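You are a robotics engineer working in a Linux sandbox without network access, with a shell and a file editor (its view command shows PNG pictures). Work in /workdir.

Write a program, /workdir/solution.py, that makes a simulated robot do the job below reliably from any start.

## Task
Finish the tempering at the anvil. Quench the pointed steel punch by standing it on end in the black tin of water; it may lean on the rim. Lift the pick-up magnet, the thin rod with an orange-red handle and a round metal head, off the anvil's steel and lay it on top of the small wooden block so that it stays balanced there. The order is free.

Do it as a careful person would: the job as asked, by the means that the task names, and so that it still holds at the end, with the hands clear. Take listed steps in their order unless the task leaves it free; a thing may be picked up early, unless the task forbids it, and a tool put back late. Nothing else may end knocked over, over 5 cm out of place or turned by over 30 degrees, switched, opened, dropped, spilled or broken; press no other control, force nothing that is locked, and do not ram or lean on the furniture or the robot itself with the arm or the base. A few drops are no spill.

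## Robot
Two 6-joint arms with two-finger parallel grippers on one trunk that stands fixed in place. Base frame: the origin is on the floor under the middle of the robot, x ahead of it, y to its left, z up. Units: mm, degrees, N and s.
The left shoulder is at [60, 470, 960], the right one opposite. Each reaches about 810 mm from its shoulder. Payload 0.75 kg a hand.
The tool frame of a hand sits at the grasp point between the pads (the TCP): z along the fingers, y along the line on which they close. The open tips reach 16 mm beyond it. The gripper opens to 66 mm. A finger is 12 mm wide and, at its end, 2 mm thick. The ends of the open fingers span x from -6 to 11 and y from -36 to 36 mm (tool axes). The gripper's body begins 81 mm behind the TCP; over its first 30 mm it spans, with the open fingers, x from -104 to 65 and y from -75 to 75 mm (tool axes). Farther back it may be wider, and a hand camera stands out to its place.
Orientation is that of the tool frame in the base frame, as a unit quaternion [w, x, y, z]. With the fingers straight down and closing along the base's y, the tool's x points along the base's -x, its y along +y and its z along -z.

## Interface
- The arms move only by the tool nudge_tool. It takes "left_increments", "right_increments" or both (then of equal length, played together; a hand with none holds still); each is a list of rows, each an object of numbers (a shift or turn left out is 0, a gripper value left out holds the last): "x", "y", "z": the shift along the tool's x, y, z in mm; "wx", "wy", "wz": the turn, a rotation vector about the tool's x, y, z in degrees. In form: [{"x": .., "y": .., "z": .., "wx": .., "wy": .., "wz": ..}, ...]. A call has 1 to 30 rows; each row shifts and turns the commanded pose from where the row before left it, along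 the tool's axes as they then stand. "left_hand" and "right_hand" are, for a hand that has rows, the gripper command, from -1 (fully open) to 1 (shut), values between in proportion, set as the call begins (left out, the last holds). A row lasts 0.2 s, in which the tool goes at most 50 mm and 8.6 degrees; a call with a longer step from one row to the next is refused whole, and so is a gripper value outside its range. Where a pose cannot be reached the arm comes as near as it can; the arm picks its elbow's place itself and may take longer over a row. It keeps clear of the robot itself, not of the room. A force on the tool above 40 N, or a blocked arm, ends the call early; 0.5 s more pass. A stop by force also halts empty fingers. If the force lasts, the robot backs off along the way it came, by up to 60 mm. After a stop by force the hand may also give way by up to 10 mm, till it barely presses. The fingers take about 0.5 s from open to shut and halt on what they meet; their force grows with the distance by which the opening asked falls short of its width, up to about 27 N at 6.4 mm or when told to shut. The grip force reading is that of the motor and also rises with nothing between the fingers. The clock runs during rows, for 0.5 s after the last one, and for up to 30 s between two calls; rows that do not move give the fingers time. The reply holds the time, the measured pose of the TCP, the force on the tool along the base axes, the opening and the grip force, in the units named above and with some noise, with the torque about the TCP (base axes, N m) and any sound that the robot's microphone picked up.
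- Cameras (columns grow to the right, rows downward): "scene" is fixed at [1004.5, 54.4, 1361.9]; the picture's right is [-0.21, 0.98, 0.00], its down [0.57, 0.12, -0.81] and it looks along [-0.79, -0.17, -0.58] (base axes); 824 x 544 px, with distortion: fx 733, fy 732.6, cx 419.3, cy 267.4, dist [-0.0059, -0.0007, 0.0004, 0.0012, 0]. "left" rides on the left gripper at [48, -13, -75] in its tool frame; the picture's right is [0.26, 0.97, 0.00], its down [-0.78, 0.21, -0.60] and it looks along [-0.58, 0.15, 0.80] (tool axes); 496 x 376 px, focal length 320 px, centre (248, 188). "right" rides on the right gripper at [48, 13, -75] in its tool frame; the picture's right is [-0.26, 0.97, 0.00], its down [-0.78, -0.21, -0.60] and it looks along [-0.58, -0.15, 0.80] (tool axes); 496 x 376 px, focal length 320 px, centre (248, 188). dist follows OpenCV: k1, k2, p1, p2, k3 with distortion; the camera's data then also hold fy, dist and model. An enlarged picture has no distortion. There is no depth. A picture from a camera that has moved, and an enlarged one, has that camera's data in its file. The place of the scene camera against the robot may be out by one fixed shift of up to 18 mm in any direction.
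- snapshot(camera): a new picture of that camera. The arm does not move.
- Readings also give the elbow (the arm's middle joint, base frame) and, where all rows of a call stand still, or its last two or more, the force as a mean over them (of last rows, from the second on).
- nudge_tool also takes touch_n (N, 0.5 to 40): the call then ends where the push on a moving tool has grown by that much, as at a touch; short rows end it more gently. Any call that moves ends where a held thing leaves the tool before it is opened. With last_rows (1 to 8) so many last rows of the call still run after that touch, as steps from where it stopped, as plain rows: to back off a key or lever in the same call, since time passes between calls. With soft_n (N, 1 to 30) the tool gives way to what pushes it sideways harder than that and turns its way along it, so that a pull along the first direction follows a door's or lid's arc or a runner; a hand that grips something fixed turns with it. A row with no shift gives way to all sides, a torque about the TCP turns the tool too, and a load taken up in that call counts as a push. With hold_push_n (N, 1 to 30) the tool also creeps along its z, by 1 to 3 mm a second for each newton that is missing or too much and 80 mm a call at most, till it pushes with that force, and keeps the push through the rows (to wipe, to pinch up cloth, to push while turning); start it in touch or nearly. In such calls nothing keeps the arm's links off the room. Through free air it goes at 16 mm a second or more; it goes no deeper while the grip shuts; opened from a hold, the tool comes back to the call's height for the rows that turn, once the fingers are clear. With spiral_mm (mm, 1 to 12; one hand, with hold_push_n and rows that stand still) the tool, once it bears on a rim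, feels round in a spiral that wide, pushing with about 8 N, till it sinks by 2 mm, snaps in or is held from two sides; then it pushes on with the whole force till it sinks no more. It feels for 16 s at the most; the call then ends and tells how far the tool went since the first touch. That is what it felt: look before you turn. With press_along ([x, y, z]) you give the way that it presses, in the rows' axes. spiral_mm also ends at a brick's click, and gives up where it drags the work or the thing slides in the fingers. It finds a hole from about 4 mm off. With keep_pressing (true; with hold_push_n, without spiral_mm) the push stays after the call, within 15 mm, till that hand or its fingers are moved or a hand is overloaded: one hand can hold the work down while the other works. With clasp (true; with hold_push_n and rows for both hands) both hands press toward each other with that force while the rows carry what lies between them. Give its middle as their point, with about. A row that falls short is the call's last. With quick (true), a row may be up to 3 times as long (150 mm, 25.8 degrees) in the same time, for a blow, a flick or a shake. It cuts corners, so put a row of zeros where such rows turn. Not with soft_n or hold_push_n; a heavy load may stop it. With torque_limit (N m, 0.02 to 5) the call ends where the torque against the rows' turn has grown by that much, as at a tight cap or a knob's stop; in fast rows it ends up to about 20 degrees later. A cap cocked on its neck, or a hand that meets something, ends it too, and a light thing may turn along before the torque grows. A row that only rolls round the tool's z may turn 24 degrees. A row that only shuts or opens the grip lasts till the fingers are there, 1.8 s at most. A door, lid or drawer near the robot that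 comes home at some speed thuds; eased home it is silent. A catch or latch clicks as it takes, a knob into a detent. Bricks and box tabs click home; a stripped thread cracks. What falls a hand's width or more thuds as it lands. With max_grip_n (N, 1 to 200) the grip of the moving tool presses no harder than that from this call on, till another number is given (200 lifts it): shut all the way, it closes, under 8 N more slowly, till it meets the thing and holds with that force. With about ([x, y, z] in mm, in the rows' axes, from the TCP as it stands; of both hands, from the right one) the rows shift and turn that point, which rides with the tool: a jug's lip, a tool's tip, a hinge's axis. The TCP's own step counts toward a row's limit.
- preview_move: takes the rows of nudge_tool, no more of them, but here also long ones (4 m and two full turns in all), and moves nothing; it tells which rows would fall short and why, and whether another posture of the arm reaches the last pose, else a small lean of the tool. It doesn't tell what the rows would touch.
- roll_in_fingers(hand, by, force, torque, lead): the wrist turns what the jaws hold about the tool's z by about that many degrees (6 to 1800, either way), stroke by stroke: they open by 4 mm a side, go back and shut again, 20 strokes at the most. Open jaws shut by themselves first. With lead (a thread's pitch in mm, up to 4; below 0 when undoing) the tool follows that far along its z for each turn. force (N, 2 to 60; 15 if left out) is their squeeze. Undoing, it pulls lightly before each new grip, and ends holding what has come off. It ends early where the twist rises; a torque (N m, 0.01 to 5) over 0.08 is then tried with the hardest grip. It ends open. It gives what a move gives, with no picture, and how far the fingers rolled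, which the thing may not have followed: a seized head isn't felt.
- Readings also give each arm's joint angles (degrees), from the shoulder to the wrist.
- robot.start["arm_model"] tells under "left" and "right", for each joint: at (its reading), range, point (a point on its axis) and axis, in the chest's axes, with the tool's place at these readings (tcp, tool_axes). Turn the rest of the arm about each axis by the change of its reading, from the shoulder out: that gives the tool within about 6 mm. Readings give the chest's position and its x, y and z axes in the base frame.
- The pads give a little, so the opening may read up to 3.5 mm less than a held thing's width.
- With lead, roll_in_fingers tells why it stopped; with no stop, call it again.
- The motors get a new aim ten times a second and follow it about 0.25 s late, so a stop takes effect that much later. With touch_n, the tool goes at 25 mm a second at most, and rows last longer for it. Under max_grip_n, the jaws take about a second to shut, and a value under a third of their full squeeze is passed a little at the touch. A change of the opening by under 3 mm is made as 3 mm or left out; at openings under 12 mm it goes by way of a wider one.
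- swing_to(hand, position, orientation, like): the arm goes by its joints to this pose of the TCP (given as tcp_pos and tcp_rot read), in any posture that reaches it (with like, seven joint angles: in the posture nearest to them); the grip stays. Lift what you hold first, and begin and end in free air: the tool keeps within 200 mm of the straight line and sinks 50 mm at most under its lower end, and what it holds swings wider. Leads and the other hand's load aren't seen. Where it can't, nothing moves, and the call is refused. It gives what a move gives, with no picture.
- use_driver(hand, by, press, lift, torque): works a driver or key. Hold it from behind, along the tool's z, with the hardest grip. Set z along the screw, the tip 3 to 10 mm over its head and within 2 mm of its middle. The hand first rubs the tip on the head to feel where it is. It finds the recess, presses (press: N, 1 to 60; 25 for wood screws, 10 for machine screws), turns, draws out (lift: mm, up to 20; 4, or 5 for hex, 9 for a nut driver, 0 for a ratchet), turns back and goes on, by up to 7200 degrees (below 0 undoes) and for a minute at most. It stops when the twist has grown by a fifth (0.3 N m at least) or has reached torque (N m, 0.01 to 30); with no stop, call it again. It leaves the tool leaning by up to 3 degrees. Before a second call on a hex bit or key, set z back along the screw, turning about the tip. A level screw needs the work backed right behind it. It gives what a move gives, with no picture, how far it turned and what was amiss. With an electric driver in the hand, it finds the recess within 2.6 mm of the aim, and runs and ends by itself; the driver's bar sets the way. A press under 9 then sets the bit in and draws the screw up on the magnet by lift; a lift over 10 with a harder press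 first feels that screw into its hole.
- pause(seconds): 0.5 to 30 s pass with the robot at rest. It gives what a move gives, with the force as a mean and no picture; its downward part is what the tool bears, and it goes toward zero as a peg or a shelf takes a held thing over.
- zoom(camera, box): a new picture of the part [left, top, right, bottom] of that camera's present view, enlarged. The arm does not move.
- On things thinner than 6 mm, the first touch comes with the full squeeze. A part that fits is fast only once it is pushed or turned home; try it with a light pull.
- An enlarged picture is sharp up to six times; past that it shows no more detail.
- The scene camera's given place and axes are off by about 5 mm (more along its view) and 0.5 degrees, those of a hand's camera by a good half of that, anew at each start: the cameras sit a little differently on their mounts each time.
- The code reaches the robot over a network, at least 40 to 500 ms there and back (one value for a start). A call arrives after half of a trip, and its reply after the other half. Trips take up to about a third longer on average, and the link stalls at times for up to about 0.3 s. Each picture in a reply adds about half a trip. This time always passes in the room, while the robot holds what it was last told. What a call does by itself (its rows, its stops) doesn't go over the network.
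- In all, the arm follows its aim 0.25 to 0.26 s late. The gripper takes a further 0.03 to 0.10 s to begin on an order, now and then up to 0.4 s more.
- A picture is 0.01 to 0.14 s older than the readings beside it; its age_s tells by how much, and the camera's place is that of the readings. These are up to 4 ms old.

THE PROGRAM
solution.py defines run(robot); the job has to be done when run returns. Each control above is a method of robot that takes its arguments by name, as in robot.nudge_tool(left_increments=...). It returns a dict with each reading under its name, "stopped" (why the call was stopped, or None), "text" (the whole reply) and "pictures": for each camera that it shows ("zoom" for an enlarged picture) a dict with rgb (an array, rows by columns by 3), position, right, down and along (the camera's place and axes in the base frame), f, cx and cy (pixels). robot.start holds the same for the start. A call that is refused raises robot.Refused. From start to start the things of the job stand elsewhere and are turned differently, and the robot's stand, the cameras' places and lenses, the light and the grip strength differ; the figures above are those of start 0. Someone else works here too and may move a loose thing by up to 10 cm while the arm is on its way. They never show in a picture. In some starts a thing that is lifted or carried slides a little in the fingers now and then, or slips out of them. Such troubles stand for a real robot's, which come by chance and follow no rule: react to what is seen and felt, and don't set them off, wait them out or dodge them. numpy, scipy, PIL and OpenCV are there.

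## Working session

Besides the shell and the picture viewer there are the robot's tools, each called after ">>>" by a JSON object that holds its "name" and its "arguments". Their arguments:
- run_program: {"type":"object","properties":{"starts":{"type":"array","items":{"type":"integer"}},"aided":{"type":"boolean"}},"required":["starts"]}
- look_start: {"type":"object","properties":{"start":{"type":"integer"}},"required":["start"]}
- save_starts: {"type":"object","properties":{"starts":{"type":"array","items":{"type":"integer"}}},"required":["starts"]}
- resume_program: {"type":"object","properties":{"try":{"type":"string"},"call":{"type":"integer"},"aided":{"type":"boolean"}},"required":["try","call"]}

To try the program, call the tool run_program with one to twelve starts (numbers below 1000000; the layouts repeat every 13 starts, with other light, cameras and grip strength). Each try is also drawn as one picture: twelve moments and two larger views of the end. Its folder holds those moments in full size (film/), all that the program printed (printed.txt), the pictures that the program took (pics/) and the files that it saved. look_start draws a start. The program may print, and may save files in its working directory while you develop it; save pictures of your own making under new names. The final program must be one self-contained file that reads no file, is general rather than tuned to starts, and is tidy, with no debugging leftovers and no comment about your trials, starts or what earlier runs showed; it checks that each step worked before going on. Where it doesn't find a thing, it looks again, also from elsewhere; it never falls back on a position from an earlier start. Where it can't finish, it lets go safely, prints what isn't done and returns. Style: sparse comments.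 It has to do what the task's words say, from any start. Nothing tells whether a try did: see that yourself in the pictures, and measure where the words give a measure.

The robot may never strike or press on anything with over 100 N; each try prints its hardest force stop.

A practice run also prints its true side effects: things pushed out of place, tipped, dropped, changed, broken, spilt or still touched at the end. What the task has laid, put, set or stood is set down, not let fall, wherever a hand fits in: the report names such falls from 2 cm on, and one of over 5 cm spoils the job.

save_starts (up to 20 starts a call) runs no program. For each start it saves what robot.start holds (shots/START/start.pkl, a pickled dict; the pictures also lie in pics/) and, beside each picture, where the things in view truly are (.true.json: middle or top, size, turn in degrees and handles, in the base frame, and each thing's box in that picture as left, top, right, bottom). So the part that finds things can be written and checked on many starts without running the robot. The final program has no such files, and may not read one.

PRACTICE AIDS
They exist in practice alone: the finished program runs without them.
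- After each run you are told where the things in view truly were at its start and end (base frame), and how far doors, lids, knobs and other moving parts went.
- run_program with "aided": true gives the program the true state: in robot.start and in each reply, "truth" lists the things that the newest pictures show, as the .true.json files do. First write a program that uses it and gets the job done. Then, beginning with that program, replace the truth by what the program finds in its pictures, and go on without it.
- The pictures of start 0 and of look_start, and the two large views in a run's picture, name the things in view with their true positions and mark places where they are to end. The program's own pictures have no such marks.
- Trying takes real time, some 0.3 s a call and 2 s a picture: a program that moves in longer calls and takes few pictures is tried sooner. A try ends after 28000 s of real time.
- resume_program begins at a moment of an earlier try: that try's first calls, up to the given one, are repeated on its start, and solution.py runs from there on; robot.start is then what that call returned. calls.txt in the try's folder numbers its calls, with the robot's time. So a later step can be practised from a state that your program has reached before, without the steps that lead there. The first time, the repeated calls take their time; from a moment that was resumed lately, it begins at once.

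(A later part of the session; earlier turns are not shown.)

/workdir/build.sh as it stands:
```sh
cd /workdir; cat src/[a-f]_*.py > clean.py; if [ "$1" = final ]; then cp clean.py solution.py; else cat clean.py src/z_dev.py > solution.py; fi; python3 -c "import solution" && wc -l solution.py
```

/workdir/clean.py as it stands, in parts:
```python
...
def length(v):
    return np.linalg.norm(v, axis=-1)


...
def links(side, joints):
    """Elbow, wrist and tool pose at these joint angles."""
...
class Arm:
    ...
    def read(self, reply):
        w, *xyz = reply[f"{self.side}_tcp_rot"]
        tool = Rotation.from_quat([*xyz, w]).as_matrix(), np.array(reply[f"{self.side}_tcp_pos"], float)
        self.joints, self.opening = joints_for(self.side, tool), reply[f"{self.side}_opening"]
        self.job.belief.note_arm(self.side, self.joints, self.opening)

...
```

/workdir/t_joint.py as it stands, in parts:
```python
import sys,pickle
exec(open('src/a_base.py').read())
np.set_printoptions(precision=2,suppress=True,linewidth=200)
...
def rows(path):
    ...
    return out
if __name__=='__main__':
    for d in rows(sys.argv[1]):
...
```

View /workdir/start0/pics/000_scene.png

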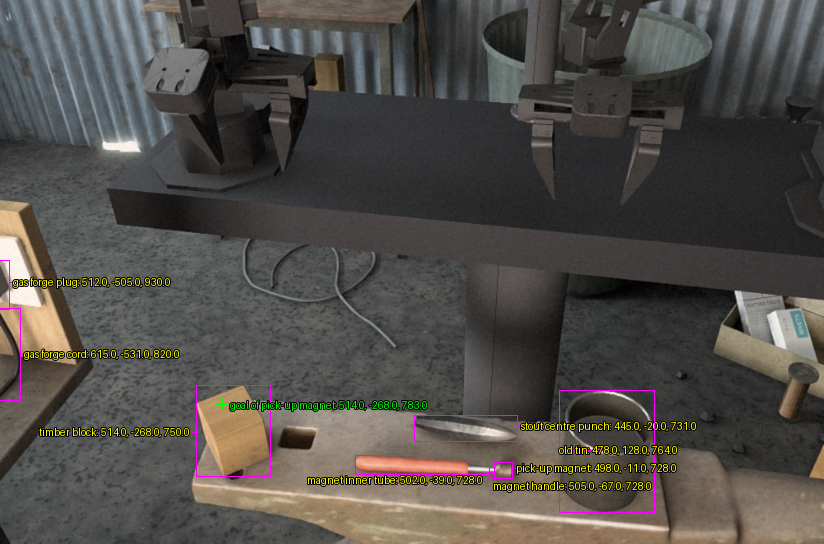

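```bash
cd /workdir; ls runs; cut -c1-200 runs/009_start0/dev.txt | grep -v "TEXT\|look#" | head -70
```

```text
002_start0
003_start0
004_start0
005_start0
008_start0
008_start1
008_start10
008_start8
009_start0
   26 grip magnet right s=94 a=18 r=-5 flip=True lee 7
   46 sink 32 True at [ 1.3  1.9 67.4] rot 0.7 Fmax 35
   46 TROUBLE the right hand met something on its way down
   49 grip magnet right s=94 a=18 r=-5 flip=True lee 7
   62 sink 32 False at [ 1.4 -1.1 32.8] rot 0.1 Fmax 23
   69 sink 22 False at [-0.9 -0.2 20.9] rot 0.3 Fmax 9
   80 sink -6 True at [ 0.8 -0.1  0.5] rot 0.2 Fmax 31
   82 shut 14.1
   85 place magnet block [ 513. -269.  787.] h=100
   97 sink 24 False at [-0.3 -0.3 23.5] rot 0.2 Fmax 21
  108 sink -12 True at [ 0.7  0.6 -0.7] rot 0.5 Fmax 15
  122 grip punch right s=19 a=36 r=0 flip=True lee 19
  142 sink 32 False at [ 1.2 -0.1 31.8] rot 0.1 Fmax 19
  150 sink 22 False at [-0.8 -0.8 19.9] rot 0.1 Fmax 14
  161 sink -6 True at [ 1.9  1.1 -0.5] rot 0.5 Fmax 22
  162 shut 21.7
  165 place punch tin [479. 135. 785.] h=-130
  180 STOPPED stopped in row 4 (right hand): the force on the tool passed its limit at 40 N (the readings are from after the stop); the commanded pose is now the measured one
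  180 TROUBLE the right arm was stopped: stopped in row 4 (right hand): the force on the tool passed its limit at 40 N (the readings are from after the stop); the commanded pose is now the measured on
  180 place punch anvil [488. -38. 731.] h=-15
  182 STOPPED stopped in row 7 (right hand): the force on the tool passed its limit at 40 N (the readings are from after the stop); the commanded pose is now the measured one
  182 TROUBLE the right arm was stopped: stopped in row 7 (right hand): the force on the tool passed its limit at 40 N (the readings are from after the stop); the commanded pose is now the measured on
  182 place punch anvil [488. -38. 731.] h=-15
  185 STOPPED stopped in row 8 (right hand): the force on the tool passed its limit at 40 N (the readings are from after the stop); the commanded pose is now the measured one
  185 TROUBLE the right arm was stopped: stopped in row 8 (right hand): the force on the tool passed its limit at 40 N (the readings are from after the stop); the commanded pose is now the measured on
  185 place punch anvil [488. -38. 731.] h=-15
  208 sink 24 False at [-1.5  0.8 23.4] rot 0.3 Fmax 39
  219 sink -12 True at [ 2.3  2.1 -2. ] rot 0.9 Fmax 28
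  230 grip punch left s=19 a=42 r=-0 flip=True lee 8
  244 grip punch left s=19 a=42 r=0 flip=True lee 8
  273 sink 32 False at [ 1.2 -1.1 31.6] rot 0.3 Fmax 30
  280 sink 22 False at [ 0.6  0.4 22.6] rot 0.3 Fmax 6
  283 sink -6 True at [ 1.3 -2.2 12.2] rot 0.7 Fmax 15
  283 TROUBLE the fingers met something above the punch
  286 grip punch left s=19 a=42 r=0 flip=True lee 8
  310 sink 32 False at [ 0.5 -1.1 32.1] rot 0.1 Fmax 27
  317 sink 22 False at [-1.2  0.6 22.3] rot 0.5 Fmax 14
  329 sink -6 True at [ 1.4 -1.4  1.4] rot 0.7 Fmax 26
  330 STOPPED stopped in row 1 (left hand): the force on the tool passed its limit at 40 N (the readings are from after the stop); the commanded pose is now the measured one
  330 TROUBLE the left arm was stopped: stopped in row 1 (left hand): the force on the tool passed its limit at 40 N (the readings are from after the stop); the commanded pose is now the measured one
  332 grip punch left s=19 a=42 r=-0 flip=True lee 8
  350 sink 32 True at [ 0.4 -1.5 69.9] rot 0.7 Fmax 27
  350 TROUBLE the left hand met something on its way down
  359 calls 182 cpu 48
```

```bash
cd /workdir; cat > t_tau.py <<'E'
import sys,glob,os
sys.argv=sys.argv[:1]
exec(open('t_joint.py').read().split("if __name__")[0])
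import matplotlib
E
python3 -c "import matplotlib; print(matplotlib.__version__)"; python3 - <<'E'
import sys,pickle
exec(open('/workdir/t_joint.py').read().split("if __name__")[0].replace("open('src","open('/workdir/src"))
R=rows('/workdir/runs/009_start0')
for d in R[:75]:
    print(f"{d['t']:5.0f} {d['s'][0]} n{d['n']:<2} op{d['op']:.0f} dq",d['dq'].round(1),'lag',d['lag'].round(2),'tau',d['tau'].round(1),'F%.0f'%length(d['F'][:3]),'STOP' if d['stop'] else '')
E
```

```text
    6 l n12 op66 dq [ 43.7 -39.   30.3  -0.5   2.5  53.6] lag [-0.46 -0.43 -0.11  0.83  0.37 -0.4 ] tau [-0.3 -0.3 -5.  -0.2 -3.5 -0. ] F16 
    8 r n7  op66 dq [-22.6 -25.5  18.1   0.4   1.3 -32.5] lag [-0.39 -0.96  0.44 -0.3   0.25 -0.43] tau [ 0.3 -0.4 -4.8  0.2 -3.3  0.1] F16 
   14 r n14 op66 dq [ 30.1  64.8 -57.4  -0.7  -0.5 -39.8] lag [ 0.07  0.12  0.43 -0.01 -0.96 -0.29] tau [-0.1  4.1  7.8  0.1  6.5  0. ] F31 
   21 r n14 op66 dq [-30.4 -65.8  57.9  -0.7  -1.5  39.4] lag [ 0.28 -0.68  0.62 -0.45 -0.15  0.67] tau [ 0.1 -0.1 -4.9 -0.  -3.5 -0. ] F17 
   26 l n21 op66 dq [-60.4  65.5 -37.2  41.4 -56.3 -57.1] lag [ 0.08  0.34 -0.01 -0.38 -0.77 -0.12] tau [ 2.1  0.3  4.7 -0.5  3.6 -0.1] F23 
   33 l n22 op66 dq [ 62.  -66.   38.1 -43.1  57.2  55.9] lag [-0.25 -0.37 -0.41  0.65  0.66 -0.18] tau [-0.1 -0.3 -5.1 -0.2 -3.4 -0.1] F16 
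   38 r n20 op66 dq [ 32.   72.  -50.8  13.1 -26.7 118.6] lag [-0.01 -0.05  0.54  0.25 -0.74  0.02] tau [ 0.6  2.9  7.  -0.3  5.6 -0. ] F28 
   39 r n2  op44 dq [-0.   0.2 -0.3  0.2  0.2  0. ] lag [ 0.01 -0.21  0.84  0.01 -0.92  0.02] tau [ 1.   1.5  4.6 -0.1  3.9 -0. ] F20 
   43 r n3  op44 dq [-0.6 -0.6  2.1  0.1 -2.3 -0.7] lag [-0.14 -2.46  1.11  0.44 -0.97 -0.62] tau [-1.  -1.9 -7.4  0.1 -6.  -0.1] F35 
   44 r n2  op44 dq [-0.  -0.6  0.2  0.3 -0.7 -0.6] lag [ 0.06 -2.16  0.07  0.53 -0.3  -0.33] tau [-0.5  2.9 -0.9 -0.2 -2.1 -0. ] F15 
   46 r n7  op44 dq [ 0.2  0.7 -0.4  0.2 -0.4 -0.1] lag [ 0.09  0.38  0.36  0.64 -0.51 -0.29] tau [ 0.8 -0.5  2.   0.   2.3 -0. ] F12 
   49 r n9  op44 dq [ 0.  -2.3 -1.3 -0.4  4.4  1.3] lag [ 0.06 -2.25 -0.44  0.12  0.25  0.07] tau [-0.1  5.1  3.1 -0.3  0.5  0. ] F9 
   51 r n3  op44 dq [-0.  -0.   0.6 -0.2 -1.6 -0.2] lag [-0.14  0.59  0.16  0.39 -0.05 -0.5 ] tau [-0.9 -4.4 -3.6  0.2 -1.3  0.1] F9 
   52 r n2  op44 dq [-0.   0.1 -0.1  0.1  0.2 -0. ] lag [-0.14  0.48  0.29  0.29 -0.2  -0.48] tau [ 0.2 -3.5 -2.4  0.4 -0.6  0.1] F6 
   56 r n3  op44 dq [-0.2  1.1  0.4  0.4 -0.9 -0.7] lag [-0.12  0.38  0.24  0.26 -0.04 -0.17] tau [ 0.1 -2.8 -0.9  0.1  0.6 -0. ] F6 
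   58 r n3  op44 dq [-0.   1.   0.1  0.2 -1.2 -0.2] lag [ 0.12  0.33  0.62  0.13 -0.2  -0.13] tau [ 0.3 -3.1 -1.6  0.2 -0.  -0. ] F5 
   59 r n3  op44 dq [ 0.3  1.1  0.6 -0.1 -0.8 -0. ] lag [ 0.12  0.08  0.7   0.26 -0.72 -0.41] tau [ 0.6  1.8  5.2 -0.2  3.9  0. ] F23 
   60 r n3  op44 dq [-0.   1.1  0.1  0.3 -2.  -0.7] lag [-0.11  0.08  0.92  0.33 -0.81 -0.42] tau [ 0.2 -1.9  0.1 -0.   1.1 -0. ] F7 
   62 r n3  op44 dq [-0.3  1.1  0.1  0.2 -1.  -0.5] lag [-0.05  0.02  1.12  0.37 -1.01 -0.28] tau [ 0.7 -0.8  1.6 -0.   2.  -0. ] F11 
   66 r n2  op32 dq [ 0.   0.1 -0.  -0.1 -0.2  0.1] lag [-0.05 -0.06  1.13  0.46 -0.78 -0.37] tau [-0.3 -1.7  0.1  0.   0.9  0.1] F6 
   67 r n4  op32 dq [ 0.2  0.5  0.6  0.1 -1.6 -0.2] lag [ 0.17  0.25  1.    0.59 -0.41 -0.45] tau [-0.9 -4.2 -3.5  0.  -1.3 -0. ] F9 
   69 r n4  op32 dq [-0.   0.3  0.1  0.5  0.3 -0.4] lag [ 0.24  0.27  0.43  0.26 -0.12 -0.1 ] tau [-0.  -1.8  0.2 -0.1  1.  -0. ] F7 
   71 r n4  op32 dq [-0.   0.8  0.   0.  -0.5 -0.1] lag [ 0.3   0.4  -0.2  -0.1  -0.53  0.16] tau [ 0.8  2.3  6.5 -0.2  5.1  0. ] F27 
   72 r n3  op32 dq [ 0.2  0.9 -1.3 -0.7 -0.   0.6] lag [ 0.15  0.12  0.57  0.46 -1.06 -0.39] tau [0.7 0.6 3.7 0.1 3.3 0.1] F18 
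   74 r n4  op32 dq [-0.   0.   0.7  1.  -0.9 -0.8] lag [-0.09  0.05  1.12  0.34 -0.91 -0.38] tau [ 0.4 -4.4 -3.9  0.4 -1.6 -0. ] F10 
   76 r n4  op32 dq [-0.2  0.   0.4 -0.6 -0.9  0.1] lag [-0.11  0.38  0.47  0.47 -0.14 -0.3 ] tau [-0.6 -4.2 -3.2  0.3 -1.   0. ] F8 
   77 r n4  op32 dq [-0.   0.5 -0.4  0.6  0.8 -0. ] lag [ 0.06  0.36  0.02  0.47 -0.16 -0.41] tau [ 0.6 -0.4  2.3 -0.2  2.3 -0.1] F14 
   79 r n3  op32 dq [-0.   0.3 -0.6  0.1  0.2 -0.4] lag [ 0.26  0.48  0.37  0.18 -1.09 -0.1 ] tau [ 0.  -0.4  5.3 -0.2  5.   0.1] F31 
   80 r n4  op33 dq [ 0.  -0.1  0.4 -0.  -0.7  0.3] lag [ 0.44  0.76  0.85 -0.08 -1.16  0.24] tau [-2.1 -9.1 -5.8  0.3 -1.2  0. ] F16 
   82 r n2  op14 dq [ 0.2 -0.   0.1 -0.3 -0.2  0.4] lag [ 0.21  0.77  0.78  0.25 -0.99 -0.14] tau [-1.1 -7.8 -4.6  0.3 -0.8  0. ] F13 
   85 r n10 op14 dq [ 0.1 -1.7  0.4 -0.5  2.4  0.9] lag [ 0.13 -2.81  0.91  0.25 -0.5  -0.16] tau [-0.9  2.5 -1.9 -0.1 -2.9  0. ] F18 
   90 r n21 op14 dq [-24.3 -25.1  32.1   6.5   3.9 -30. ] lag [-0.23 -2.08  0.83 -0.06 -0.19 -0.07] tau [-1.1  0.7 -5.1  0.1 -4.2 -0.1] F21 
   94 r n4  op14 dq [-0.1  0.3  0.5 -0.1  0.1  0.4] lag [-0.13  0.06  0.55 -0.52 -0.06  0.17] tau [ 0.6 -1.4 -0.6  0.4  0.   0. ] F3 
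   96 r n3  op14 dq [ 0.   0.5 -0.  -0.1 -0.5 -0.5] lag [ 0.06  0.32  0.35 -0.49 -0.37  0.02] tau [ 0.1 -0.9  0.8 -0.   1.2 -0. ] F6 
   97 r n3  op14 dq [ 0.1  0.3 -0.  -0.  -0.   0. ] lag [ 0.16  0.36  0.36 -0.36 -0.56  0.2 ] tau [ 0.4 -0.4  2.1 -0.   1.6  0. ] F9 
   99 r n3  op14 dq [ 0.2  0.8  0.   0.1 -1.1  0. ] lag [-0.04  0.4   0.81  0.04 -0.64 -0.38] tau [-0.4 -2.9 -2.4  0.1 -0.4 -0.1] F7 
  100 r n3  op14 dq [ 0.   0.3  0.6  0.1 -0.8 -0.6] lag [-0.45  0.58  0.57  0.31 -0.32 -0.44] tau [-0.1 -3.  -2.6  0.3 -0.5 -0. ] F7 
  102 r n4  op14 dq [-0.3  0.7 -0.   0.4  0.  -0.2] lag [-0.38  0.35  0.03  0.31 -0.37 -0.49] tau [ 1.3  0.5  4.4 -0.3  3.  -0.1] F15 
  103 r n3  op14 dq [-0.   0.4 -0.   0.5 -0.6 -0.7] lag [-0.18  0.37 -0.09 -0.   -0.48 -0.14] tau [ 1.2  0.5  4.  -0.2  2.9 -0. ] F14 
  105 r n3  op14 dq [ 0.   0.3 -0.1  0.1 -0.7  0. ] lag [ 0.05  0.4   0.05 -0.46 -0.21  0.28] tau [-0.1 -1.5  0.2  0.1  0.9  0.1] F6 
  106 r n4  op14 dq [ 0.1  0.1  0.1 -0.2 -0.   0.2] lag [ 0.07  0.58  0.41 -0.53 -0.14  0.21] tau [-0.3 -2.1 -0.6  0.   0.4  0. ] F5 
  108 r n3  op14 dq [-0.  -0.   0.1  0.1 -0.1 -0.6] lag [ 0.03  0.91  0.49 -0.65 -0.15  0.35] tau [-0.1 -4.3 -2.7  0.4 -0.1  0. ] F9 
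  113 r n2  op28 dq [-0.   0.  -0.   0.1  0.1 -0. ] lag [ 0.06  0.89  0.49 -0.77 -0.21  0.36] tau [-0.7 -0.7 -1.2  0.1 -0.4  0. ] F4 
  114 r n4  op28 dq [ 0.  -0.1  0.2  0.  -0.2 -0. ] lag [ 0.04  0.98  0.32 -0.79  0.03  0.41] tau [-0.9 -0.7 -1.2  0.  -0.5  0. ] F4 
  118 r n14 op28 dq [ 0.  -4.4 -2.1 -2.   7.4  3.5] lag [ 0.01 -2.13 -0.08 -0.41 -0.29  0.36] tau [-0.1  4.3  2.4 -0.4 -0.2 -0. ] F9 
  120 r n8  op28 dq [ -5.8 -26.1  22.9   9.8 -14.6  26.7] lag [ 0.04 -1.31  0.12 -0.18 -0.22  0.41] tau [-1.   0.5 -4.7  0.2 -2.9 -0.1] F18 
  122 r n2  op66 dq [-0.1 -0.   0.   0.2 -0.   0. ] lag [ 0.15 -1.27  0.11 -0.37 -0.21  0.37] tau [ 0.   0.8 -2.9  0.3 -2.2 -0.1] F12 
  130 r n12 op66 dq [ 26.9  31.7 -21.9  13.9  -6.6 -17.2] lag [ 0.32  0.31  0.27  0.86 -0.62 -0.91] tau [ 1.7 -0.2  4.5 -0.6  3.1 -0.1] F19 
  131 r n2  op52 dq [ 0.1  0.1 -0.2 -0.  -0.   0.1] lag [ 0.26  0.16  0.45  0.89 -0.6  -1.01] tau [ 0.5  0.2  4.3 -0.6  2.6  0.1] F17 
  136 r n4  op52 dq [-0.   0.7  1.3  2.6 -1.9 -3.1] lag [-0.06  0.41  0.97  1.22 -0.53 -0.97] tau [-0.7 -3.7 -3.2  0.5 -0.6 -0.1] F8 
  138 r n3  op52 dq [-0.1  1.5 -0.   1.5 -0.8 -1.7] lag [-0.12  0.41  0.9   1.11 -0.51 -0.7 ] tau [ 0.1 -3.4 -3.2  0.6 -0.6 -0.1] F7 
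  139 r n3  op52 dq [-0.   1.3  0.5  2.1 -1.2 -2.2] lag [-0.07  0.56  0.18  0.26 -0.16  0.14] tau [ 0.1 -2.3 -0.8  0.1  0.4 -0.1] F5 
  141 r n4  op52 dq [ 0.   1.7 -0.5  0.5 -0.3 -0.4] lag [ 0.02  0.56 -0.32  0.32 -0.38 -0.36] tau [ 0.9 -0.2  3.9 -0.7  2.6 -0.1] F17 
  142 r n3  op52 dq [-0.   0.8 -0.6  0.3 -0.4 -0.8] lag [ 0.15  0.39  0.02  0.58 -0.55 -0.71] tau [ 1.4 -1.   3.5 -0.5  2.7 -0.1] F17 
  147 r n2  op40 dq [ 0.1  0.1 -0.2 -0.2 -0.1  0.2] lag [ 0.09  0.33  0.25  0.77 -0.47 -0.94] tau [ 0.9 -0.9  2.8 -0.3  2.1  0. ] F14 
  149 r n4  op40 dq [ 0.   0.9  0.6  2.3 -1.  -2.9] lag [ 0.02  0.55  0.54  0.29 -0.16 -0.32] tau [-0.2 -3.3 -3.   0.5 -0.4 -0.1] F7 
  150 r n4  op40 dq [-0.1  0.4 -0.1 -0.2  0.2  0.2] lag [ 0.01  0.63 -0.28 -0.04  0.05  0.16] tau [ 1.5 -0.7  2.8 -0.2  2.   0.1] F14 
  152 r n3  op40 dq [ 0.   1.3 -0.8  0.1 -0.1 -0. ] lag [ 0.01  0.37  0.07  0.75 -0.38 -0.96] tau [ 1.2 -0.6  3.6 -0.5  2.6 -0. ] F17 
  153 r n4  op40 dq [-0.   0.3  0.1  1.4 -0.7 -1.9] lag [-0.    0.4   0.65  0.41 -0.2  -0.52] tau [-0.5 -3.8 -3.2  0.5 -0.5 -0.1] F7 
  155 r n3  op40 dq [ 0.   0.1  0.3 -0.2  0.   0.1] lag [-0.01  0.57  0.5   0.35 -0.07 -0.16] tau [-0.3 -3.6 -3.2  0.5 -0.5 -0.1] F7 
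  157 r n5  op40 dq [ 0.   0.6 -0.3  0.  -0.  -0.1] lag [-0.03  0.46 -0.16  0.82 -0.22 -0.57] tau [ 1.6 -0.8  3.7 -0.5  2.6 -0. ] F18 
  158 r n3  op40 dq [-0.   0.4 -0.2  1.1 -0.1 -0.8] lag [-0.02  0.59 -0.31  0.64 -0.45 -0.6 ] tau [ 1.9 -0.9  3.8 -0.5  2.8 -0.1] F18 
  160 r n3  op40 dq [-0.   0.2 -0.3  0.5 -0.4 -0.8] lag [ 0.06  0.79 -0.27  0.2  -0.41 -0.1 ] tau [ 0.6 -2.3  2.9 -0.5  2.4 -0.1] F19 
  161 r n3  op39 dq [ 0.1 -0.  -0.1 -0.4 -0.2  0.5] lag [ 0.09  1.04 -0.1   0.03 -0.18  0.16] tau [ 0.9 -2.5  3.5 -0.4  2.5  0. ] F22 
  162 r n2  op22 dq [-0.   0.1 -0.3 -0.7 -0.1  1.1] lag [ 0.1   0.99  0.18  0.76 -0.1  -0.9 ] tau [ 0.7 -1.7  3.2 -0.4  2.   0. ] F19 
  165 r n9  op22 dq [ 0.  -2.1  0.9 -3.   1.9  3.3] lag [ 0.08 -2.86  0.74  0.3   0.   -0.01] tau [-1.9  4.1 -2.8  0.2 -3.3  0.1] F24 
  172 r n30 op22 dq [ 13.4  -1.4 -28.6 -40.9   5.3 -47.2] lag [-0.15 -1.6  -0.34  0.78 -0.33 -0.89] tau [-0.2  5.2  4.8 -0.2  2.1  0.1] F11 
  176 r n13 op22 dq [  5.7  10.  -20.7 -18.9  -1.7 -30. ] lag [ 0.07 -0.58  0.3   0.11 -1.21 -0.16] tau [-1.8  3.2  6.8  0.   5.6  0.1] F39 
  180 r n4  op22 dq [-0.5  0.   3.6  0.7 -3.6  0.6] lag [-0.22 -3.82  1.16  0.75 -1.25 -0.07] tau [-0.4  2.8  4.   0.1  2.5  0.1] F19 STOP
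  182 r n30 op22 dq [ -0.   -0.   -0.6  -2.1   7.3 -10.8] lag [  2.26   0.49  19.94 -28.58  15.64 -78.88] tau [-0.3  1.5  1.3 -0.1  0.8 -0.1] F2 STOP
  185 r n30 op22 dq [ 0.1 -0.7 -1.  -1.3  6.9 -9.6] lag [  2.06   1.09  19.86 -25.84   8.55 -66.06] tau [-0.9  4.5  7.2  0.1  5.7 -0.1] F32 STOP
  192 r n28 op22 dq [  2.2   1.8  20.8 -29.6   9.7 -75.4] lag [ 0.22  0.2   1.36 -0.3   0.53 -0.66] tau [ 0.2 -2.1 -2.3 -0.3 -1.3  0.1] F6 
  196 r n4  op22 dq [ 0.  -0.1  0.6 -0.1  0.9  0.2] lag [ 0.32 -2.07  1.09 -0.21  1.11 -0.36] tau [ 2.4  1.4 -3.5 -0.1 -4.3  0. ] F23 
  197 r n2  op22 dq [ 0.2  0.  -0.4  0.1  1.   0.4] lag [ 0.25 -2.38  0.63 -0.17  0.7  -0.69] tau [ 0.5  4.7  0.5  0.6 -1.8 -0. ] F15 
  198 r n2  op22 dq [ 0.   0.  -0.2  0.1  0.1 -0.7] lag [ 0.11 -2.69  1.15 -0.31  0.   -0.64] tau [ 1.1  4.9  1.5  1.  -0.9  0.1] F11 Traceback (most recent call last):
  File "<string>", line 1, in <module>
    import matplotlib; print(matplotlib.__version__)
    ^^^^^^^^^^^^^^^^^
ModuleNotFoundError: No module named 'matplotlib'
```

```bash
cd /workdir; cat > t_tau.py <<'E'
import sys,pickle
exec(open('/workdir/t_joint.py').read().split("if __name__")[0].replace("open('src","open('/workdir/src"))
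def jw(s,q):
    W=links(s,q+np.vstack([np.zeros(6),np.eye(6)[:3]*.01]))[1]; return (W[1:]-W[0])/1000/np.radians(.01)
if __name__=='__main__':
  R=rows(sys.argv[1])
  for d in R:
    if any(float(a)<=d['t']<=float(b) for a,b in(x.split('-') for x in sys.argv[2:])):
      t=jw(d['s'],d['q'])@d['F'][:3]
      print(f"{d['t']:5.0f} {d['s'][0]} op{d['op']:.0f} z{d['z']:.0f} q",d['q'][1:3].round(),'da',d['da'][:3].round(1),'dq',d['dq'][:3].round(1),'lag',d['lag'][:3].round(2),'tau',t.round(1),'T',d['F'][3:].round(1),'F%.0f'%length(d['F'][:3]),'STOP' if d['stop'] else '')
E
python3 t_tau.py runs/009_start0 36-125 160-200 | sed 's/  */ /g'
python3 - <<'E'
import sys
sys.argv=['x']
exec(open('/workdir/t_tau.py').read().split("if __name__=='__main__':\n  R")[0])
for q4 in (30,35,40,45,50,55,60,70,80,100):
    J=jw('left',np.array([0,50,q4,0,60,0.]))
    print(q4,[round(float(length(np.linalg.solve(J,[1,a,b])))) for a,b in((4.6,-1.9),(4.6,1.3),(-3,-1.9),(-3,1.3),(4.6,0),(-3,0))])
E
```

```text
 38 r op66 z807 q [56. 50.] da [ 31.7 72.7 -50.8] dq [ 32. 72. -50.8] lag [-0.01 -0.05 0.54] tau [-0.5 -2.6 1.5] T [-0.2 0.3 0.1] F28 
 39 r op44 z807 q [56. 49.] da [0. 0. 0.] dq [-0. 0.2 -0.3] lag [ 0.01 -0.21 0.84] tau [ 0.3 -2.3 0.8] T [-0.2 0.1 0. ] F20 
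 43 r op44 z802 q [56. 51.] da [-0.7 -2.8 2.4] dq [-0.6 -0.6 2.1] lag [-0.14 -2.46 1.11] tau [ 0.2 4. -1.5] T [-0.3 0.2 0.1] F35 
 44 r op44 z808 q [55. 52.] da [ 0.2 -0.3 -0.8] dq [-0. -0.6 0.2] lag [ 0.06 -2.16 0.07] tau [-0. 4.9 1.2] T [ 0. -0.1 0. ] F15 
 46 r op44 z803 q [56. 51.] da [ 0.2 3.3 -0.1] dq [ 0.2 0.7 -0.4] lag [0.09 0.38 0.36] tau [ 0.3 -2.7 -0.2] T [-0.3 0.3 0.1] F12 
 49 r op44 z832 q [53. 50.] da [-0. -5. -2.1] dq [ 0. -2.3 -1.3] lag [ 0.06 -2.25 -0.44] tau [-0.1 4.6 2.6] T [ 0.3 -0.2 -0. ] F9 
 51 r op44 z830 q [53. 51.] da [-0.2 2.8 1.2] dq [-0. -0. 0.6] lag [-0.14 0.59 0.16] tau [-0.6 -3. -2.3] T [-0.1 0.4 0. ] F9 
 52 r op44 z829 q [54. 50.] da [0. 0. 0.] dq [-0. 0.1 -0.1] lag [-0.14 0.48 0.29] tau [ 0.3 -2.9 -1.8] T [-0.1 0.3 0. ] F6 
 56 r op44 z816 q [55. 51.] da [-0.2 1. 0.4] dq [-0.2 1.1 0.4] lag [-0.12 0.38 0.24] tau [-0. -3.3 -1.4] T [-0.3 0.2 0.1] F6 
 58 r op44 z806 q [56. 51.] da [0.2 1. 0.5] dq [-0. 1. 0.1] lag [0.12 0.33 0.62] tau [ 0.3 -3. -1.6] T [-0.3 0.2 0.1] F5 
 59 r op44 z791 q [57. 52.] da [0.3 0.8 0.7] dq [0.3 1.1 0.6] lag [0.12 0.08 0.7 ] tau [-0.2 -2.1 1.3] T [ 0.2 -0.3 -0.1] F23 
 60 r op44 z780 q [58. 52.] da [-0.3 1.1 0.3] dq [-0. 1.1 0.1] lag [-0.11 0.08 0.92] tau [-0.1 -2.9 -0.9] T [-0.3 0.2 0.1] F7 
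 62 r op44 z769 q [59. 52.] da [-0.2 1.1 0.3] dq [-0.3 1.1 0.1] lag [-0.05 0.02 1.12] tau [ 0.3 -2.8 -0.3] T [-0.3 0.2 0.1] F11 
 66 r op32 z768 q [59. 52.] da [0. 0. 0.] dq [ 0. 0.1 -0. ] lag [-0.05 -0.06 1.13] tau [-0.4 -2.6 -0.8] T [-0.2 0.3 0. ] F6 
 67 r op32 z761 q [60. 52.] da [0.4 0.8 0.4] dq [0.2 0.5 0.6] lag [0.17 0.25 1. ] tau [-0.6 -2.9 -2.2] T [-0.3 0.3 0.1] F9 
 69 r op32 z757 q [60. 52.] da [ 0.1 0.3 -0.4] dq [-0. 0.3 0.1] lag [0.24 0.27 0.43] tau [-0.2 -2.7 -0.7] T [-0.2 0. 0. ] F7 
 71 r op32 z748 q [61. 52.] da [ 0.1 0.9 -0.6] dq [-0. 0.8 0. ] lag [ 0.3 0.4 -0.2] tau [-0.3 -2.7 1.5] T [-0.2 0.3 0.1] F27 
 72 r op32 z746 q [61. 51.] da [ 0. 0.6 -0.5] dq [ 0.2 0.9 -1.3] lag [0.15 0.12 0.57] tau [ 0.1 -2.7 0.5] T [-0.1 0.3 0. ] F18 
 74 r op32 z743 q [62. 52.] da [-0.3 -0.1 1.3] dq [-0. 0. 0.7] lag [-0.09 0.05 1.12] tau [ 0.6 -2.8 -2.3] T [-0.3 0.2 0.1] F10 
 76 r op32 z741 q [62. 52.] da [-0.2 0.4 -0.3] dq [-0.2 0. 0.4] lag [-0.11 0.38 0.47] tau [-0.4 -3.1 -2.1] T [-0.1 0.4 0.1] F8 
 77 r op32 z737 q [62. 52.] da [ 0.2 0.5 -0.9] dq [-0. 0.5 -0.4] lag [0.06 0.36 0.02] tau [-0. -2.6 0.1] T [-0.1 -0. 0.1] F14 
 79 r op32 z737 q [62. 51.] da [ 0.2 0.4 -0.2] dq [-0. 0.3 -0.6] lag [0.26 0.48 0.37] tau [-1. -5.3 0.4] T [0. 0.2 0. ] F31 
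 80 r op33 z736 q [62. 52.] da [0.2 0.1 0.9] dq [ 0. -0.1 0.4] lag [0.44 0.76 0.85] tau [-1.9 -7.9 -4.6] T [-0.3 0.8 0.2] F16 
 82 r op14 z736 q [62. 52.] da [0. 0. 0.] dq [ 0.2 -0. 0.1] lag [0.21 0.77 0.78] tau [-0.9 -7. -3.8] T [-0.3 0.6 0.1] F13 
 85 r op14 z750 q [61. 52.] da [-0. -5.3 0.5] dq [ 0.1 -1.7 0.4] lag [ 0.13 -2.81 0.91] tau [-0.2 5.3 0.9] T [ 0.2 -0.2 -0.1] F18 
 90 r op14 z830 q [35. 84.] da [-24.7 -24.4 32. ] dq [-24.3 -25.1 32.1] lag [-0.23 -2.08 0.83] tau [ 0.1 4.8 -1.1] T [-0.1 -0.3 -0. ] F21 
 94 r op14 z825 q [36. 85.] da [-0. 2.4 0.2] dq [-0.1 0.3 0.5] lag [-0.13 0.06 0.55] tau [ 0.6 -1.3 -0.6] T [ 0.2 -0.1 -0.1] F3 
 96 r op14 z821 q [36. 85.] da [ 0.2 0.7 -0.2] dq [ 0. 0.5 -0. ] lag [0.06 0.32 0.35] tau [-0.3 -2.1 -0.3] T [-0. 0.4 0.1] F6 
 97 r op14 z819 q [37. 85.] da [ 0.2 0.4 -0. ] dq [ 0.1 0.3 -0. ] lag [0.16 0.36 0.36] tau [-0.1 -1.9 0.5] T [ 0.1 -0.1 -0. ] F9 
 99 r op14 z811 q [37. 85.] da [0. 0.9 0.5] dq [0.2 0.8 0. ] lag [-0.04 0.4 0.81] tau [-0.3 -2.5 -2. ] T [-0.1 0.3 0.2] F7 
 100 r op14 z806 q [38. 85.] da [-0.4 0.4 0.4] dq [0. 0.3 0.6] lag [-0.45 0.58 0.57] tau [ 0. -2.4 -2.1] T [-0.1 0.3 0.1] F7 
 102 r op14 z801 q [38. 85.] da [-0.2 0.5 -0.5] dq [-0.3 0.7 -0. ] lag [-0.38 0.35 0.03] tau [ 0.4 -2.4 1.5] T [-0.1 0.1 0.1] F15 
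 103 r op14 z798 q [39. 85.] da [ 0.2 0.4 -0.1] dq [-0. 0.4 -0. ] lag [-0.18 0.37 -0.09] tau [ 0.4 -2.3 1.3] T [-0.1 0.2 0.1] F14 
 105 r op14 z796 q [39. 85.] da [0.2 0.3 0.1] dq [ 0. 0.3 -0.1] lag [0.05 0.4 0.05] tau [-0.3 -2.4 -0.6] T [0. 0.4 0. ] F6 
 106 r op14 z795 q [39. 85.] da [0.1 0.3 0.5] dq [0.1 0.1 0.1] lag [0.07 0.58 0.41] tau [-0.4 -2.5 -1. ] T [-0. 0.1 0. ] F5 
 108 r op14 z795 q [39. 85.] da [-0.1 0.3 0.2] dq [-0. -0. 0.1] lag [0.03 0.91 0.49] tau [-0.1 -4.1 -2.5] T [-0.1 0.3 0.1] F9 
 113 r op28 z795 q [39. 85.] da [0. 0. 0.] dq [-0. 0. -0.] lag [0.06 0.89 0.49] tau [-0.5 -0.3 -0.8] T [0.1 0.4 0.1] F4 
 114 r op28 z795 q [39. 86.] da [0. 0. 0.] dq [ 0. -0.1 0.2] lag [0.04 0.98 0.32] tau [-0.7 -0.3 -0.8] T [0. 0.3 0. ] F4 
 118 r op28 z840 q [35. 83.] da [-0. -7.5 -2.5] dq [ 0. -4.4 -2.1] lag [ 0.01 -2.13 -0.08] tau [-0.1 4.5 2.5] T [ 0.1 -0.3 -0.1] F9 
 120 r op28 z949 q [ 8. 106.] da [ -5.7 -25.3 23.1] dq [ -5.8 -26.1 22.9] lag [ 0.04 -1.31 0.12] tau [-0. 3.2 -2. ] T [-0.2 0.2 0.2] F18 
 122 r op66 z949 q [ 8. 106.] da [0. 0. 0.] dq [-0.1 -0. 0. ] lag [ 0.15 -1.27 0.11] tau [ 0.8 2.9 -0.8] T [-0.1 -0.3 -0.1] F12 
 161 r op39 z731 q [50. 84.] da [0.1 0.3 0.1] dq [ 0.1 -0. -0.1] lag [ 0.09 1.04 -0.1 ] tau [-0.5 -4.5 1.4] T [ 0. -0.2 -0.2] F22 
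 162 r op22 z732 q [51. 84.] da [0. 0. 0.] dq [-0. 0.1 -0.3] lag [0.1 0.99 0.18] tau [-0.5 -3.4 1.4] T [ 0.2 -0.2 -0.2] F19 
 165 r op22 z744 q [48. 85.] da [-0. -6. 1.5] dq [ 0. -2.1 0.9] lag [ 0.08 -2.86 0.74] tau [-0. 6.4 -0.5] T [-0. -0.3 -0.3] F24 
 172 r op22 z896 q [47. 56.] da [ 13.2 -0.2 -29.7] dq [ 13.4 -1.4 -28.6] lag [-0.15 -1.6 -0.34] tau [-0.2 3.1 2.7] T [ 0.1 -0. -0.1] F11 
 176 r op22 z933 q [57. 35.] da [ 6. 11.1 -20.1] dq [ 5.7 10. -20.7] lag [ 0.07 -0.58 0.3 ] tau [-0.8 -2.3 1.3] T [-0. 0.1 -0. ] F39 
 180 r op22 z914 q [57. 39.] da [-0.8 -3.2 4.4] dq [-0.5 0. 3.6] lag [-0.22 -3.82 1.16] tau [-0.1 0.3 1.5] T [ 0.3 -0.2 0. ] F19 STOP
 182 r op22 z902 q [57. 38.] da [ 2.3 0.5 19.3] dq [-0. -0. -0.6] lag [ 2.26 0.49 19.94] tau [-0.2 0.7 0.5] T [-0.4 0.1 0. ] F2 STOP
 185 r op22 z904 q [56. 37.] da [ 2.2 0.4 18.9] dq [ 0.1 -0.7 -1. ] lag [ 2.06 1.09 19.86] tau [ 0.1 -1.2 1.6] T [-0.3 0. -0. ] F32 STOP
 192 r op22 z776 q [58. 58.] da [ 2.4 2. 22.1] dq [ 2.2 1.8 20.8] lag [0.22 0.2 1.36] tau [-0.5 -0.9 -1.2] T [0.3 0.2 0.1] F6 
 196 r op22 z774 q [58. 59.] da [ 0.2 -2.4 0.3] dq [ 0. -0.1 0.6] lag [ 0.32 -2.07 1.09] tau [-0.2 4.6 -0.3] T [0.3 0. 0.2] F23 
 197 r op22 z775 q [58. 58.] da [ 0.1 -0.3 -0.8] dq [ 0.2 0. -0.4] lag [ 0.25 -2.38 0.63] tau [-0.6 5.8 1.6] T [-0. 0.1 0. ] F15 
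 198 r op22 z776 q [58. 58.] da [-0.1 -0.3 0.3] dq [ 0. 0. -0.2] lag [ 0.11 -2.69 1.15] tau [0.6 5.3 1.9] T [-0.2 0.2 -0.3] F11 
 200 r op22 z778 q [58. 59.] da [-0.2 -0.3 0.6] dq [ 0. -0.4 0.5] lag [-0.08 -2.6 1.29] tau [ 0.3 5.4 -0.1] T [-0.2 0.1 -0.2] F25 
30 [85, 21, 10, 57, 47, 31]
35 [67, 18, 9, 45, 37, 24]
40 [56, 15, 8, 37, 31, 20]
45 [48, 14, 7, 32, 27, 18]
50 [42, 13, 7, 28, 24, 16]
55 [38, 12, 7, 25, 22, 14]
60 [34, 12, 7, 23, 20, 13]
70 [29, 11, 7, 20, 18, 12]
80 [26, 11, 7, 17, 16, 11]
100 [22, 12, 8, 15, 15, 10]
```

```bash
cd /workdir; cat t_plan.py; python3 t_tau.py runs/009_start0 270-335 | sed 's/  */ /g'
```

```text
import sys,time,pickle
from t_fit import *
exec(open('src/e_plan.py').read())
def foot(n,p): return carry(p,np.vstack(SHAPES[n]) if n not in LENGTH else grid((10,LENGTH[n]-10),(0,),(0,)))
def describe(name,b,side,tool,pose):
    g=chain(inverse(pose),tool); z=g[0][:,2]
    return f"{side[0].upper()} s={g[1][0]:.0f} a={np.degrees(np.arcsin(z[0])):.0f} r={np.degrees(np.arctan2(z[1],-z[2])):.0f} lee={leeway(joints_for(side,tool)):.0f} room={Planner.clearance(P,carry(tool,np.vstack(hand_parts(side,LEAVING[name]))),name):.0f}"
PARK={'left':np.array([-10,-15,100,0,90,0.]),'right':np.array([10,-15,100,0,90,0.])}
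for i in map(int,sys.argv[1:]):
    TP=true_poses(truth(i)); b=Belief()
    for s in SHOULDER: b.note_arm(s,PARK[s],66)
    for n in TP: b.put(n,TP[n],'anvil',[0]*6)
    P=Planner(b,[foot(n,p) for n,p in TP.items()]); t=time.time()
    for name in ('magnet','punch'):
        for leg in range(3):
            try:
                side,tool=P.choose_grip(name); line=f'{i} {name} pick '+describe(name,b,side,tool,b.pose(name))
                pose=b.pose(name); g=chain(inverse(pose),tool); r=np.degrees(np.arctan2(g[0][1,2],-g[0][2,2]))
                b.note_arm(side,joints_for(side,tool),20); b.put(name,(pose[0]@about('x',r),pose[1]),side,[0]*6)
                where,place=P.choose_place(name); goal=chain(place,chain(inverse(b.pose(name)),tool))
                flat=place if where=='tin' else (about('z',bearing(place[0][:,0])),place[1])
                line+=f' -> {where} {middle_of(name,place).round()} h={bearing(place[0][:,2 if where=="tin" else 0]):.0f} '+describe(name,b,side,goal,flat)
                J=P.route(side,shifted(goal,UP*(105 if where=='tin' else 25))); line+=f' dq={np.ptp(J,axis=0).max():.0f} lee={leeway(J).min():.0f} top={tool_at(side,J)[1][:,2].max():.0f}'
                b.put(name,flat,where,[0]*6); b.note_arm(side,PARK[side],66); print(line)
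                if where!='anvil': break
            except Trouble as e: print(i,name,'TROUBLE',e,line); break
    print(f'   {time.time()-t:.1f}s')
 271 l op52 z765 q [56. 65.] da [-0. 1.8 -1. ] dq [ 0. 1.6 -0.6] lag [ 0.15 0.86 -1.09] tau [ 0. -2.8 1.6] T [0.2 0.1 0.2] F22 
 273 l op52 z760 q [58. 64.] da [-0. 0.8 -0.5] dq [-0. 1.2 -1.1] lag [ 0.17 0.48 -0.5 ] tau [ 0.1 -2.1 2.3] T [-0.2 -0.1 -0.2] F25 
 278 l op40 z760 q [58. 64.] da [0. 0. 0.] dq [ 0. 0.1 -0.2] lag [ 0.14 0.39 -0.3 ] tau [ 0.2 -2.2 -0.5] T [0.1 0.1 0.2] F6 
 280 l op40 z751 q [58. 64.] da [-0.1 0.8 1. ] dq [0. 0.8 0.1] lag [0.06 0.35 0.6 ] tau [-0.2 -2.9 -1.2] T [0.2 0. 0.3] F6 
 281 l op40 z739 q [60. 64.] da [-0.1 1. -0.1] dq [-0. 1.3 0. ] lag [0.01 0.04 0.49] tau [ 0.1 -2.6 0.6] T [0.2 0. 0.3] F15 
 283 l op40 z741 q [60. 64.] da [-0.1 0.6 -0.9] dq [-0. 0.2 -0.4] lag [-0.04 0.41 0.03] tau [-0.1 -3.4 -0.3] T [0.2 0.1 0.3] F12 
 286 l op40 z772 q [56. 65.] da [ 0. -7. 2.] dq [-0.1 -4.1 1.4] lag [ 0.05 -2.47 0.64] tau [ 0.4 4.8 -1.1] T [-0.2 -0.1 -0.2] F27 
 288 l op40 z814 q [51. 65.] da [ 0.1 -4.7 0.6] dq [-0.1 -4.4 -0.3] lag [ 0.2 -2.78 1.51] tau [ 0. 5.2 -0.1] T [-0.3 -0.1 -0.2] F22 
 289 l op52 z814 q [51. 65.] da [0. 0. 0.] dq [ 0. -0.2 0.3] lag [ 0.19 -2.56 1.19] tau [0.1 4.8 0.8] T [-0.2 -0.1 -0.2] F15 
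 295 l op52 z808 q [52. 65.] da [0.1 3.1 0.5] dq [-0. 0.8 -0. ] lag [ 0.33 -0.27 1.73] tau [-0.1 -2.6 -1.6] T [0.2 0.1 0.3] F5 
 297 l op52 z803 q [52. 66.] da [ 0.1 -0.4 0.6] dq [ 0.1 -0. 1.2] lag [ 0.38 -0.68 1.12] tau [ 0. -0.6 -1.7] T [-0.1 0.1 0. ] F10 
 298 l op52 z801 q [52. 66.] da [-0.1 0.9 -1.2] dq [ 0. 0.3 -0.6] lag [ 0.29 -0.04 0.57] tau [ 0.3 -2.5 1.9] T [-0.3 -0.1 -0.2] F23 
 300 l op52 z799 q [53. 66.] da [-0.1 0.4 -0. ] dq [-0. 0.4 -0.1] lag [ 0.16 -0.05 0.64] tau [ 0.2 -2.8 1.1] T [0.2 0.1 0.3] F19 
 301 l op52 z798 q [53. 66.] da [-0.1 0.2 0.2] dq [0. 0.2 0. ] lag [0.03 0.04 0.8 ] tau [ 0.2 -2.7 -0.1] T [0.1 0. 0.1] F10 
 302 l op52 z793 q [53. 66.] da [-0.1 0.2 0.1] dq [-0. 0.3 0.1] lag [-0.05 -0.08 0.81] tau [ 0.7 -2.2 2. ] T [-0.2 -0.1 -0.2] F22 
 304 l op52 z791 q [54. 66.] da [-0. 0.4 -0.3] dq [-0.1 0.4 -0.3] lag [ 0.01 -0.07 0.81] tau [ 0.2 -2.5 1.3] T [-0.1 -0. -0.2] F19 
 306 l op52 z787 q [54. 66.] da [0.1 0.2 0.6] dq [-0.1 0.2 0.3] lag [ 0.17 -0.09 1.08] tau [ 0.4 -2.7 -0.2] T [-0.1 0. -0. ] F9 
 307 l op52 z776 q [55. 66.] da [ 0.2 1.5 -0.8] dq [ 0.2 1.3 -0.2] lag [0.23 0.08 0.47] tau [-0.9 -3. 0.7] T [0.2 0.1 0.3] F17 
 309 l op52 z763 q [57. 65.] da [-0.1 1.6 -0.6] dq [ 0. 1.6 -0.7] lag [0.07 0.04 0.58] tau [-0.1 -3.2 1.4] T [0.3 0.1 0.2] F22 
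 310 l op52 z760 q [57. 64.] da [-0.2 0.4 -0. ] dq [-0.1 0.6 -0.5] lag [ 0.02 -0.2 1.07] tau [ 0.4 -2. 2.2] T [-0.3 0.1 -0.2] F24 
 315 l op40 z761 q [58. 64.] da [0. 0. 0.] dq [-0.1 0.1 -0.4] lag [ 0.08 -0.34 1.51] tau [-0. -2.7 0.5] T [-0.1 0.1 -0. ] F14 
 317 l op40 z751 q [58. 66.] da [0.2 0.8 1.2] dq [0. 0.4 1.6] lag [0.26 0.06 1.06] tau [-0.3 -2.4 -2.1] T [0.2 0. 0.2] F8 
 319 l op40 z741 q [59. 65.] da [ 0.2 1.4 -1.9] dq [ 0.2 1.2 -0.6] lag [ 0.2 0.28 -0.25] tau [ 0.1 -2.1 2.2] T [-0.3 0. -0.2] F24 
 320 l op40 z738 q [60. 64.] da [-0.3 0.9 -1. ] dq [-0.1 0.9 -1.1] lag [-0. 0.26 -0.19] tau [ 0.4 -2.8 1.6] T [0.2 0.1 0.2] F23 
 322 l op40 z736 q [61. 63.] da [-0.1 0.3 -0.1] dq [-0.1 0.5 -0.8] lag [0.01 0.11 0.54] tau [ 0.2 -3.2 1. ] T [0.2 0.1 0.2] F20 
 324 l op40 z735 q [61. 64.] da [0.1 0.1 1.2] dq [-0.1 0.2 0.4] lag [0.19 0.03 1.29] tau [ 0. -2.8 -2.3] T [0.3 0. 0.3] F8 
 325 l op40 z731 q [61. 64.] da [0.3 0.2 0.1] dq [0.1 0.1 0.3] lag [0.35 0.16 1.11] tau [ 0.2 -2.2 -1. ] T [-0. -0. -0.1] F4 
 327 l op40 z730 q [61. 63.] da [ 0.1 0.6 -0.9] dq [-0.1 0.5 -0.8] lag [0.47 0.18 0.94] tau [-1.1 -5.1 0.7] T [0.2 0.1 0.2] F26 
 329 l op40 z730 q [61. 63.] da [0.1 0.2 0.9] dq [0. 0.1 0.2] lag [0.55 0.26 1.64] tau [-1.1 -4.9 -2.2] T [0.3 0. 0.3] F9 
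 330 l op25 z730 q [61. 63.] da [0. 0. 0.] dq [0.1 0. 0.1] lag [0.44 0.24 1.57] tau [ 0.2 -0.4 0.6] T [-0.3 -0.1 -0.2] F6 STOP
 332 l op25 z761 q [57. 65.] da [ 0. -6.1 2.1] dq [-0. -4.4 1.8] lag [ 0.01 -1.73 0.36] tau [-0.2 4.9 -0.1] T [-0.3 -0.1 -0.3] F20 
 334 l op25 z815 q [51. 66.] da [-0.1 -6. 0.8] dq [-0. -6.1 1. ] lag [-0.07 -1.54 0.12] tau [ 0.2 5. -0.6] T [-0.3 -0.1 -0.2] F24 
```

```bash
cd /workdir; sh build.sh; time python3 t_plan.py 0 1 2 3 4 5 6 7 8 9 10 11 12 2>&1 | cut -c1-220
```

```text
1234 solution.py
0 magnet pick R s=94 a=18 r=-5 lee=7 room=18 -> block [ 514. -268.  788.] h=100 R s=94 a=18 r=-0 lee=30 room=1 dq=33 lee=7 top=822
0 punch pick R s=19 a=36 r=-0 lee=19 room=25 -> tin [481. 132. 785.] h=-130 R s=19 a=36 r=0 lee=5 room=9 dq=79 lee=7 top=930
   2.4s
1 magnet pick R s=94 a=18 r=-5 lee=6 room=18 -> block [ 505. -264.  788.] h=100 R s=94 a=18 r=-0 lee=31 room=1 dq=36 lee=6 top=822
1 punch pick R s=19 a=42 r=-5 lee=19 room=15 -> tin [444. 123. 785.] h=-120 R s=19 a=42 r=-0 lee=11 room=12 dq=80 lee=15 top=929
   1.0s
2 magnet pick R s=94 a=18 r=-5 lee=7 room=24 -> block [ 494. -261.  788.] h=90 R s=94 a=18 r=-0 lee=34 room=1 dq=41 lee=7 top=822
2 punch pick R s=57 a=-6 r=-0 lee=8 room=58 -> anvil [ 480. -101.  731.] h=-45 R s=57 a=-6 r=0 lee=10 room=34 dq=46 lee=8 top=762
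2 punch pick L s=19 a=42 r=-0 lee=7 room=55 -> tin [458. 129. 785.] h=50 L s=19 a=42 r=0 lee=18 room=12 dq=73 lee=7 top=930
   3.8s
3 magnet pick R s=95 a=12 r=-10 lee=6 room=16 -> block [ 506. -184.  788.] h=180 R s=95 a=12 r=-0 lee=14 room=1 dq=86 lee=6 top=826
3 punch pick R s=56 a=6 r=-5 lee=9 room=24 -> anvil [526. -52. 731.] h=-30 R s=56 a=6 r=16 lee=7 room=16 dq=122 lee=9 top=767
3 punch pick L s=19 a=42 r=-0 lee=7 room=17 -> tin [537.  89. 785.] h=70 L s=19 a=42 r=0 lee=7 room=12 dq=87 lee=4 top=927
   2.6s
4 magnet pick R s=49 a=18 r=-10 lee=6 room=10 -> block [ 532. -168.  788.] h=50 R s=49 a=18 r=-0 lee=20 room=5 dq=44 lee=6 top=825
4 punch pick R s=55 a=12 r=-5 lee=7 room=28 -> anvil [520. -29. 731.] h=-15 R s=55 a=12 r=16 lee=6 room=30 dq=132 lee=7 top=764
4 punch pick L s=19 a=42 r=0 lee=7 room=55 -> tin [504. 148. 785.] h=50 L s=19 a=42 r=0 lee=9 room=12 dq=93 lee=-2 top=929
   3.6s
5 magnet pick R s=65 a=12 r=-15 lee=6 room=11 -> block [ 482. -110.  788.] h=60 R s=65 a=12 r=-0 lee=16 room=1 dq=33 lee=6 top=826
5 punch pick R s=53 a=24 r=0 lee=7 room=24 -> anvil [482.   5. 731.] h=0 R s=53 a=24 r=8 lee=7 room=18 dq=120 lee=7 top=768
5 punch pick L s=19 a=42 r=0 lee=10 room=49 -> tin [473. 174. 785.] h=30 L s=19 a=42 r=0 lee=8 room=12 dq=91 lee=4 top=926
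   4.1s
6 magnet pick R s=65 a=12 r=-15 lee=6 room=16 -> block [ 485. -120.  788.] h=60 R s=65 a=12 r=-0 lee=18 room=1 dq=34 lee=6 top=826
6 punch pick R s=54 a=18 r=-5 lee=7 room=39 -> anvil [478.  -2. 731.] h=0 R s=54 a=18 r=8 lee=7 room=19 dq=105 lee=7 top=763
6 punch pick L s=19 a=42 r=0 lee=9 room=51 -> tin [470. 157. 785.] h=30 L s=19 a=42 r=0 lee=7 room=12 dq=92 lee=-1 top=928
   3.5s
7 magnet pick L s=118 a=-42 r=0 lee=4 room=7 -> block [ 513. -110.  788.] h=130 L s=118 a=-42 r=-0 lee=5 room=1 dq=87 lee=4 top=833
7 punch pick L s=51 a=0 r=-10 lee=5 room=32 -> anvil [508.  64. 731.] h=30 L s=51 a=0 r=-8 lee=5 room=18 dq=80 lee=5 top=762
7 punch pick L s=19 a=36 r=-10 lee=8 room=20 -> tin [496. 202. 784.] h=40 L s=19 a=36 r=-0 lee=11 room=11 dq=82 lee=-1 top=924
   5.1s
Traceback (most recent call last):
  File "/workdir/t_plan.py", line 17, in <module>
    side,tool=P.choose_grip(name); line=f'{i} {name} pick '+describe(name,b,side,tool,b.pose(name))
              ~~~~~~~~~~~~~^^^^^^
  File "<string>", line 124, in choose_grip
  File "<string>", line 113, in useful_stopovers
  File "<string>", line 69, in rolled
ValueError: not enough values to unpack (expected 2, got 0)
real	0m26.983s
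user	0m23.428s
sys	0m3.493s
```

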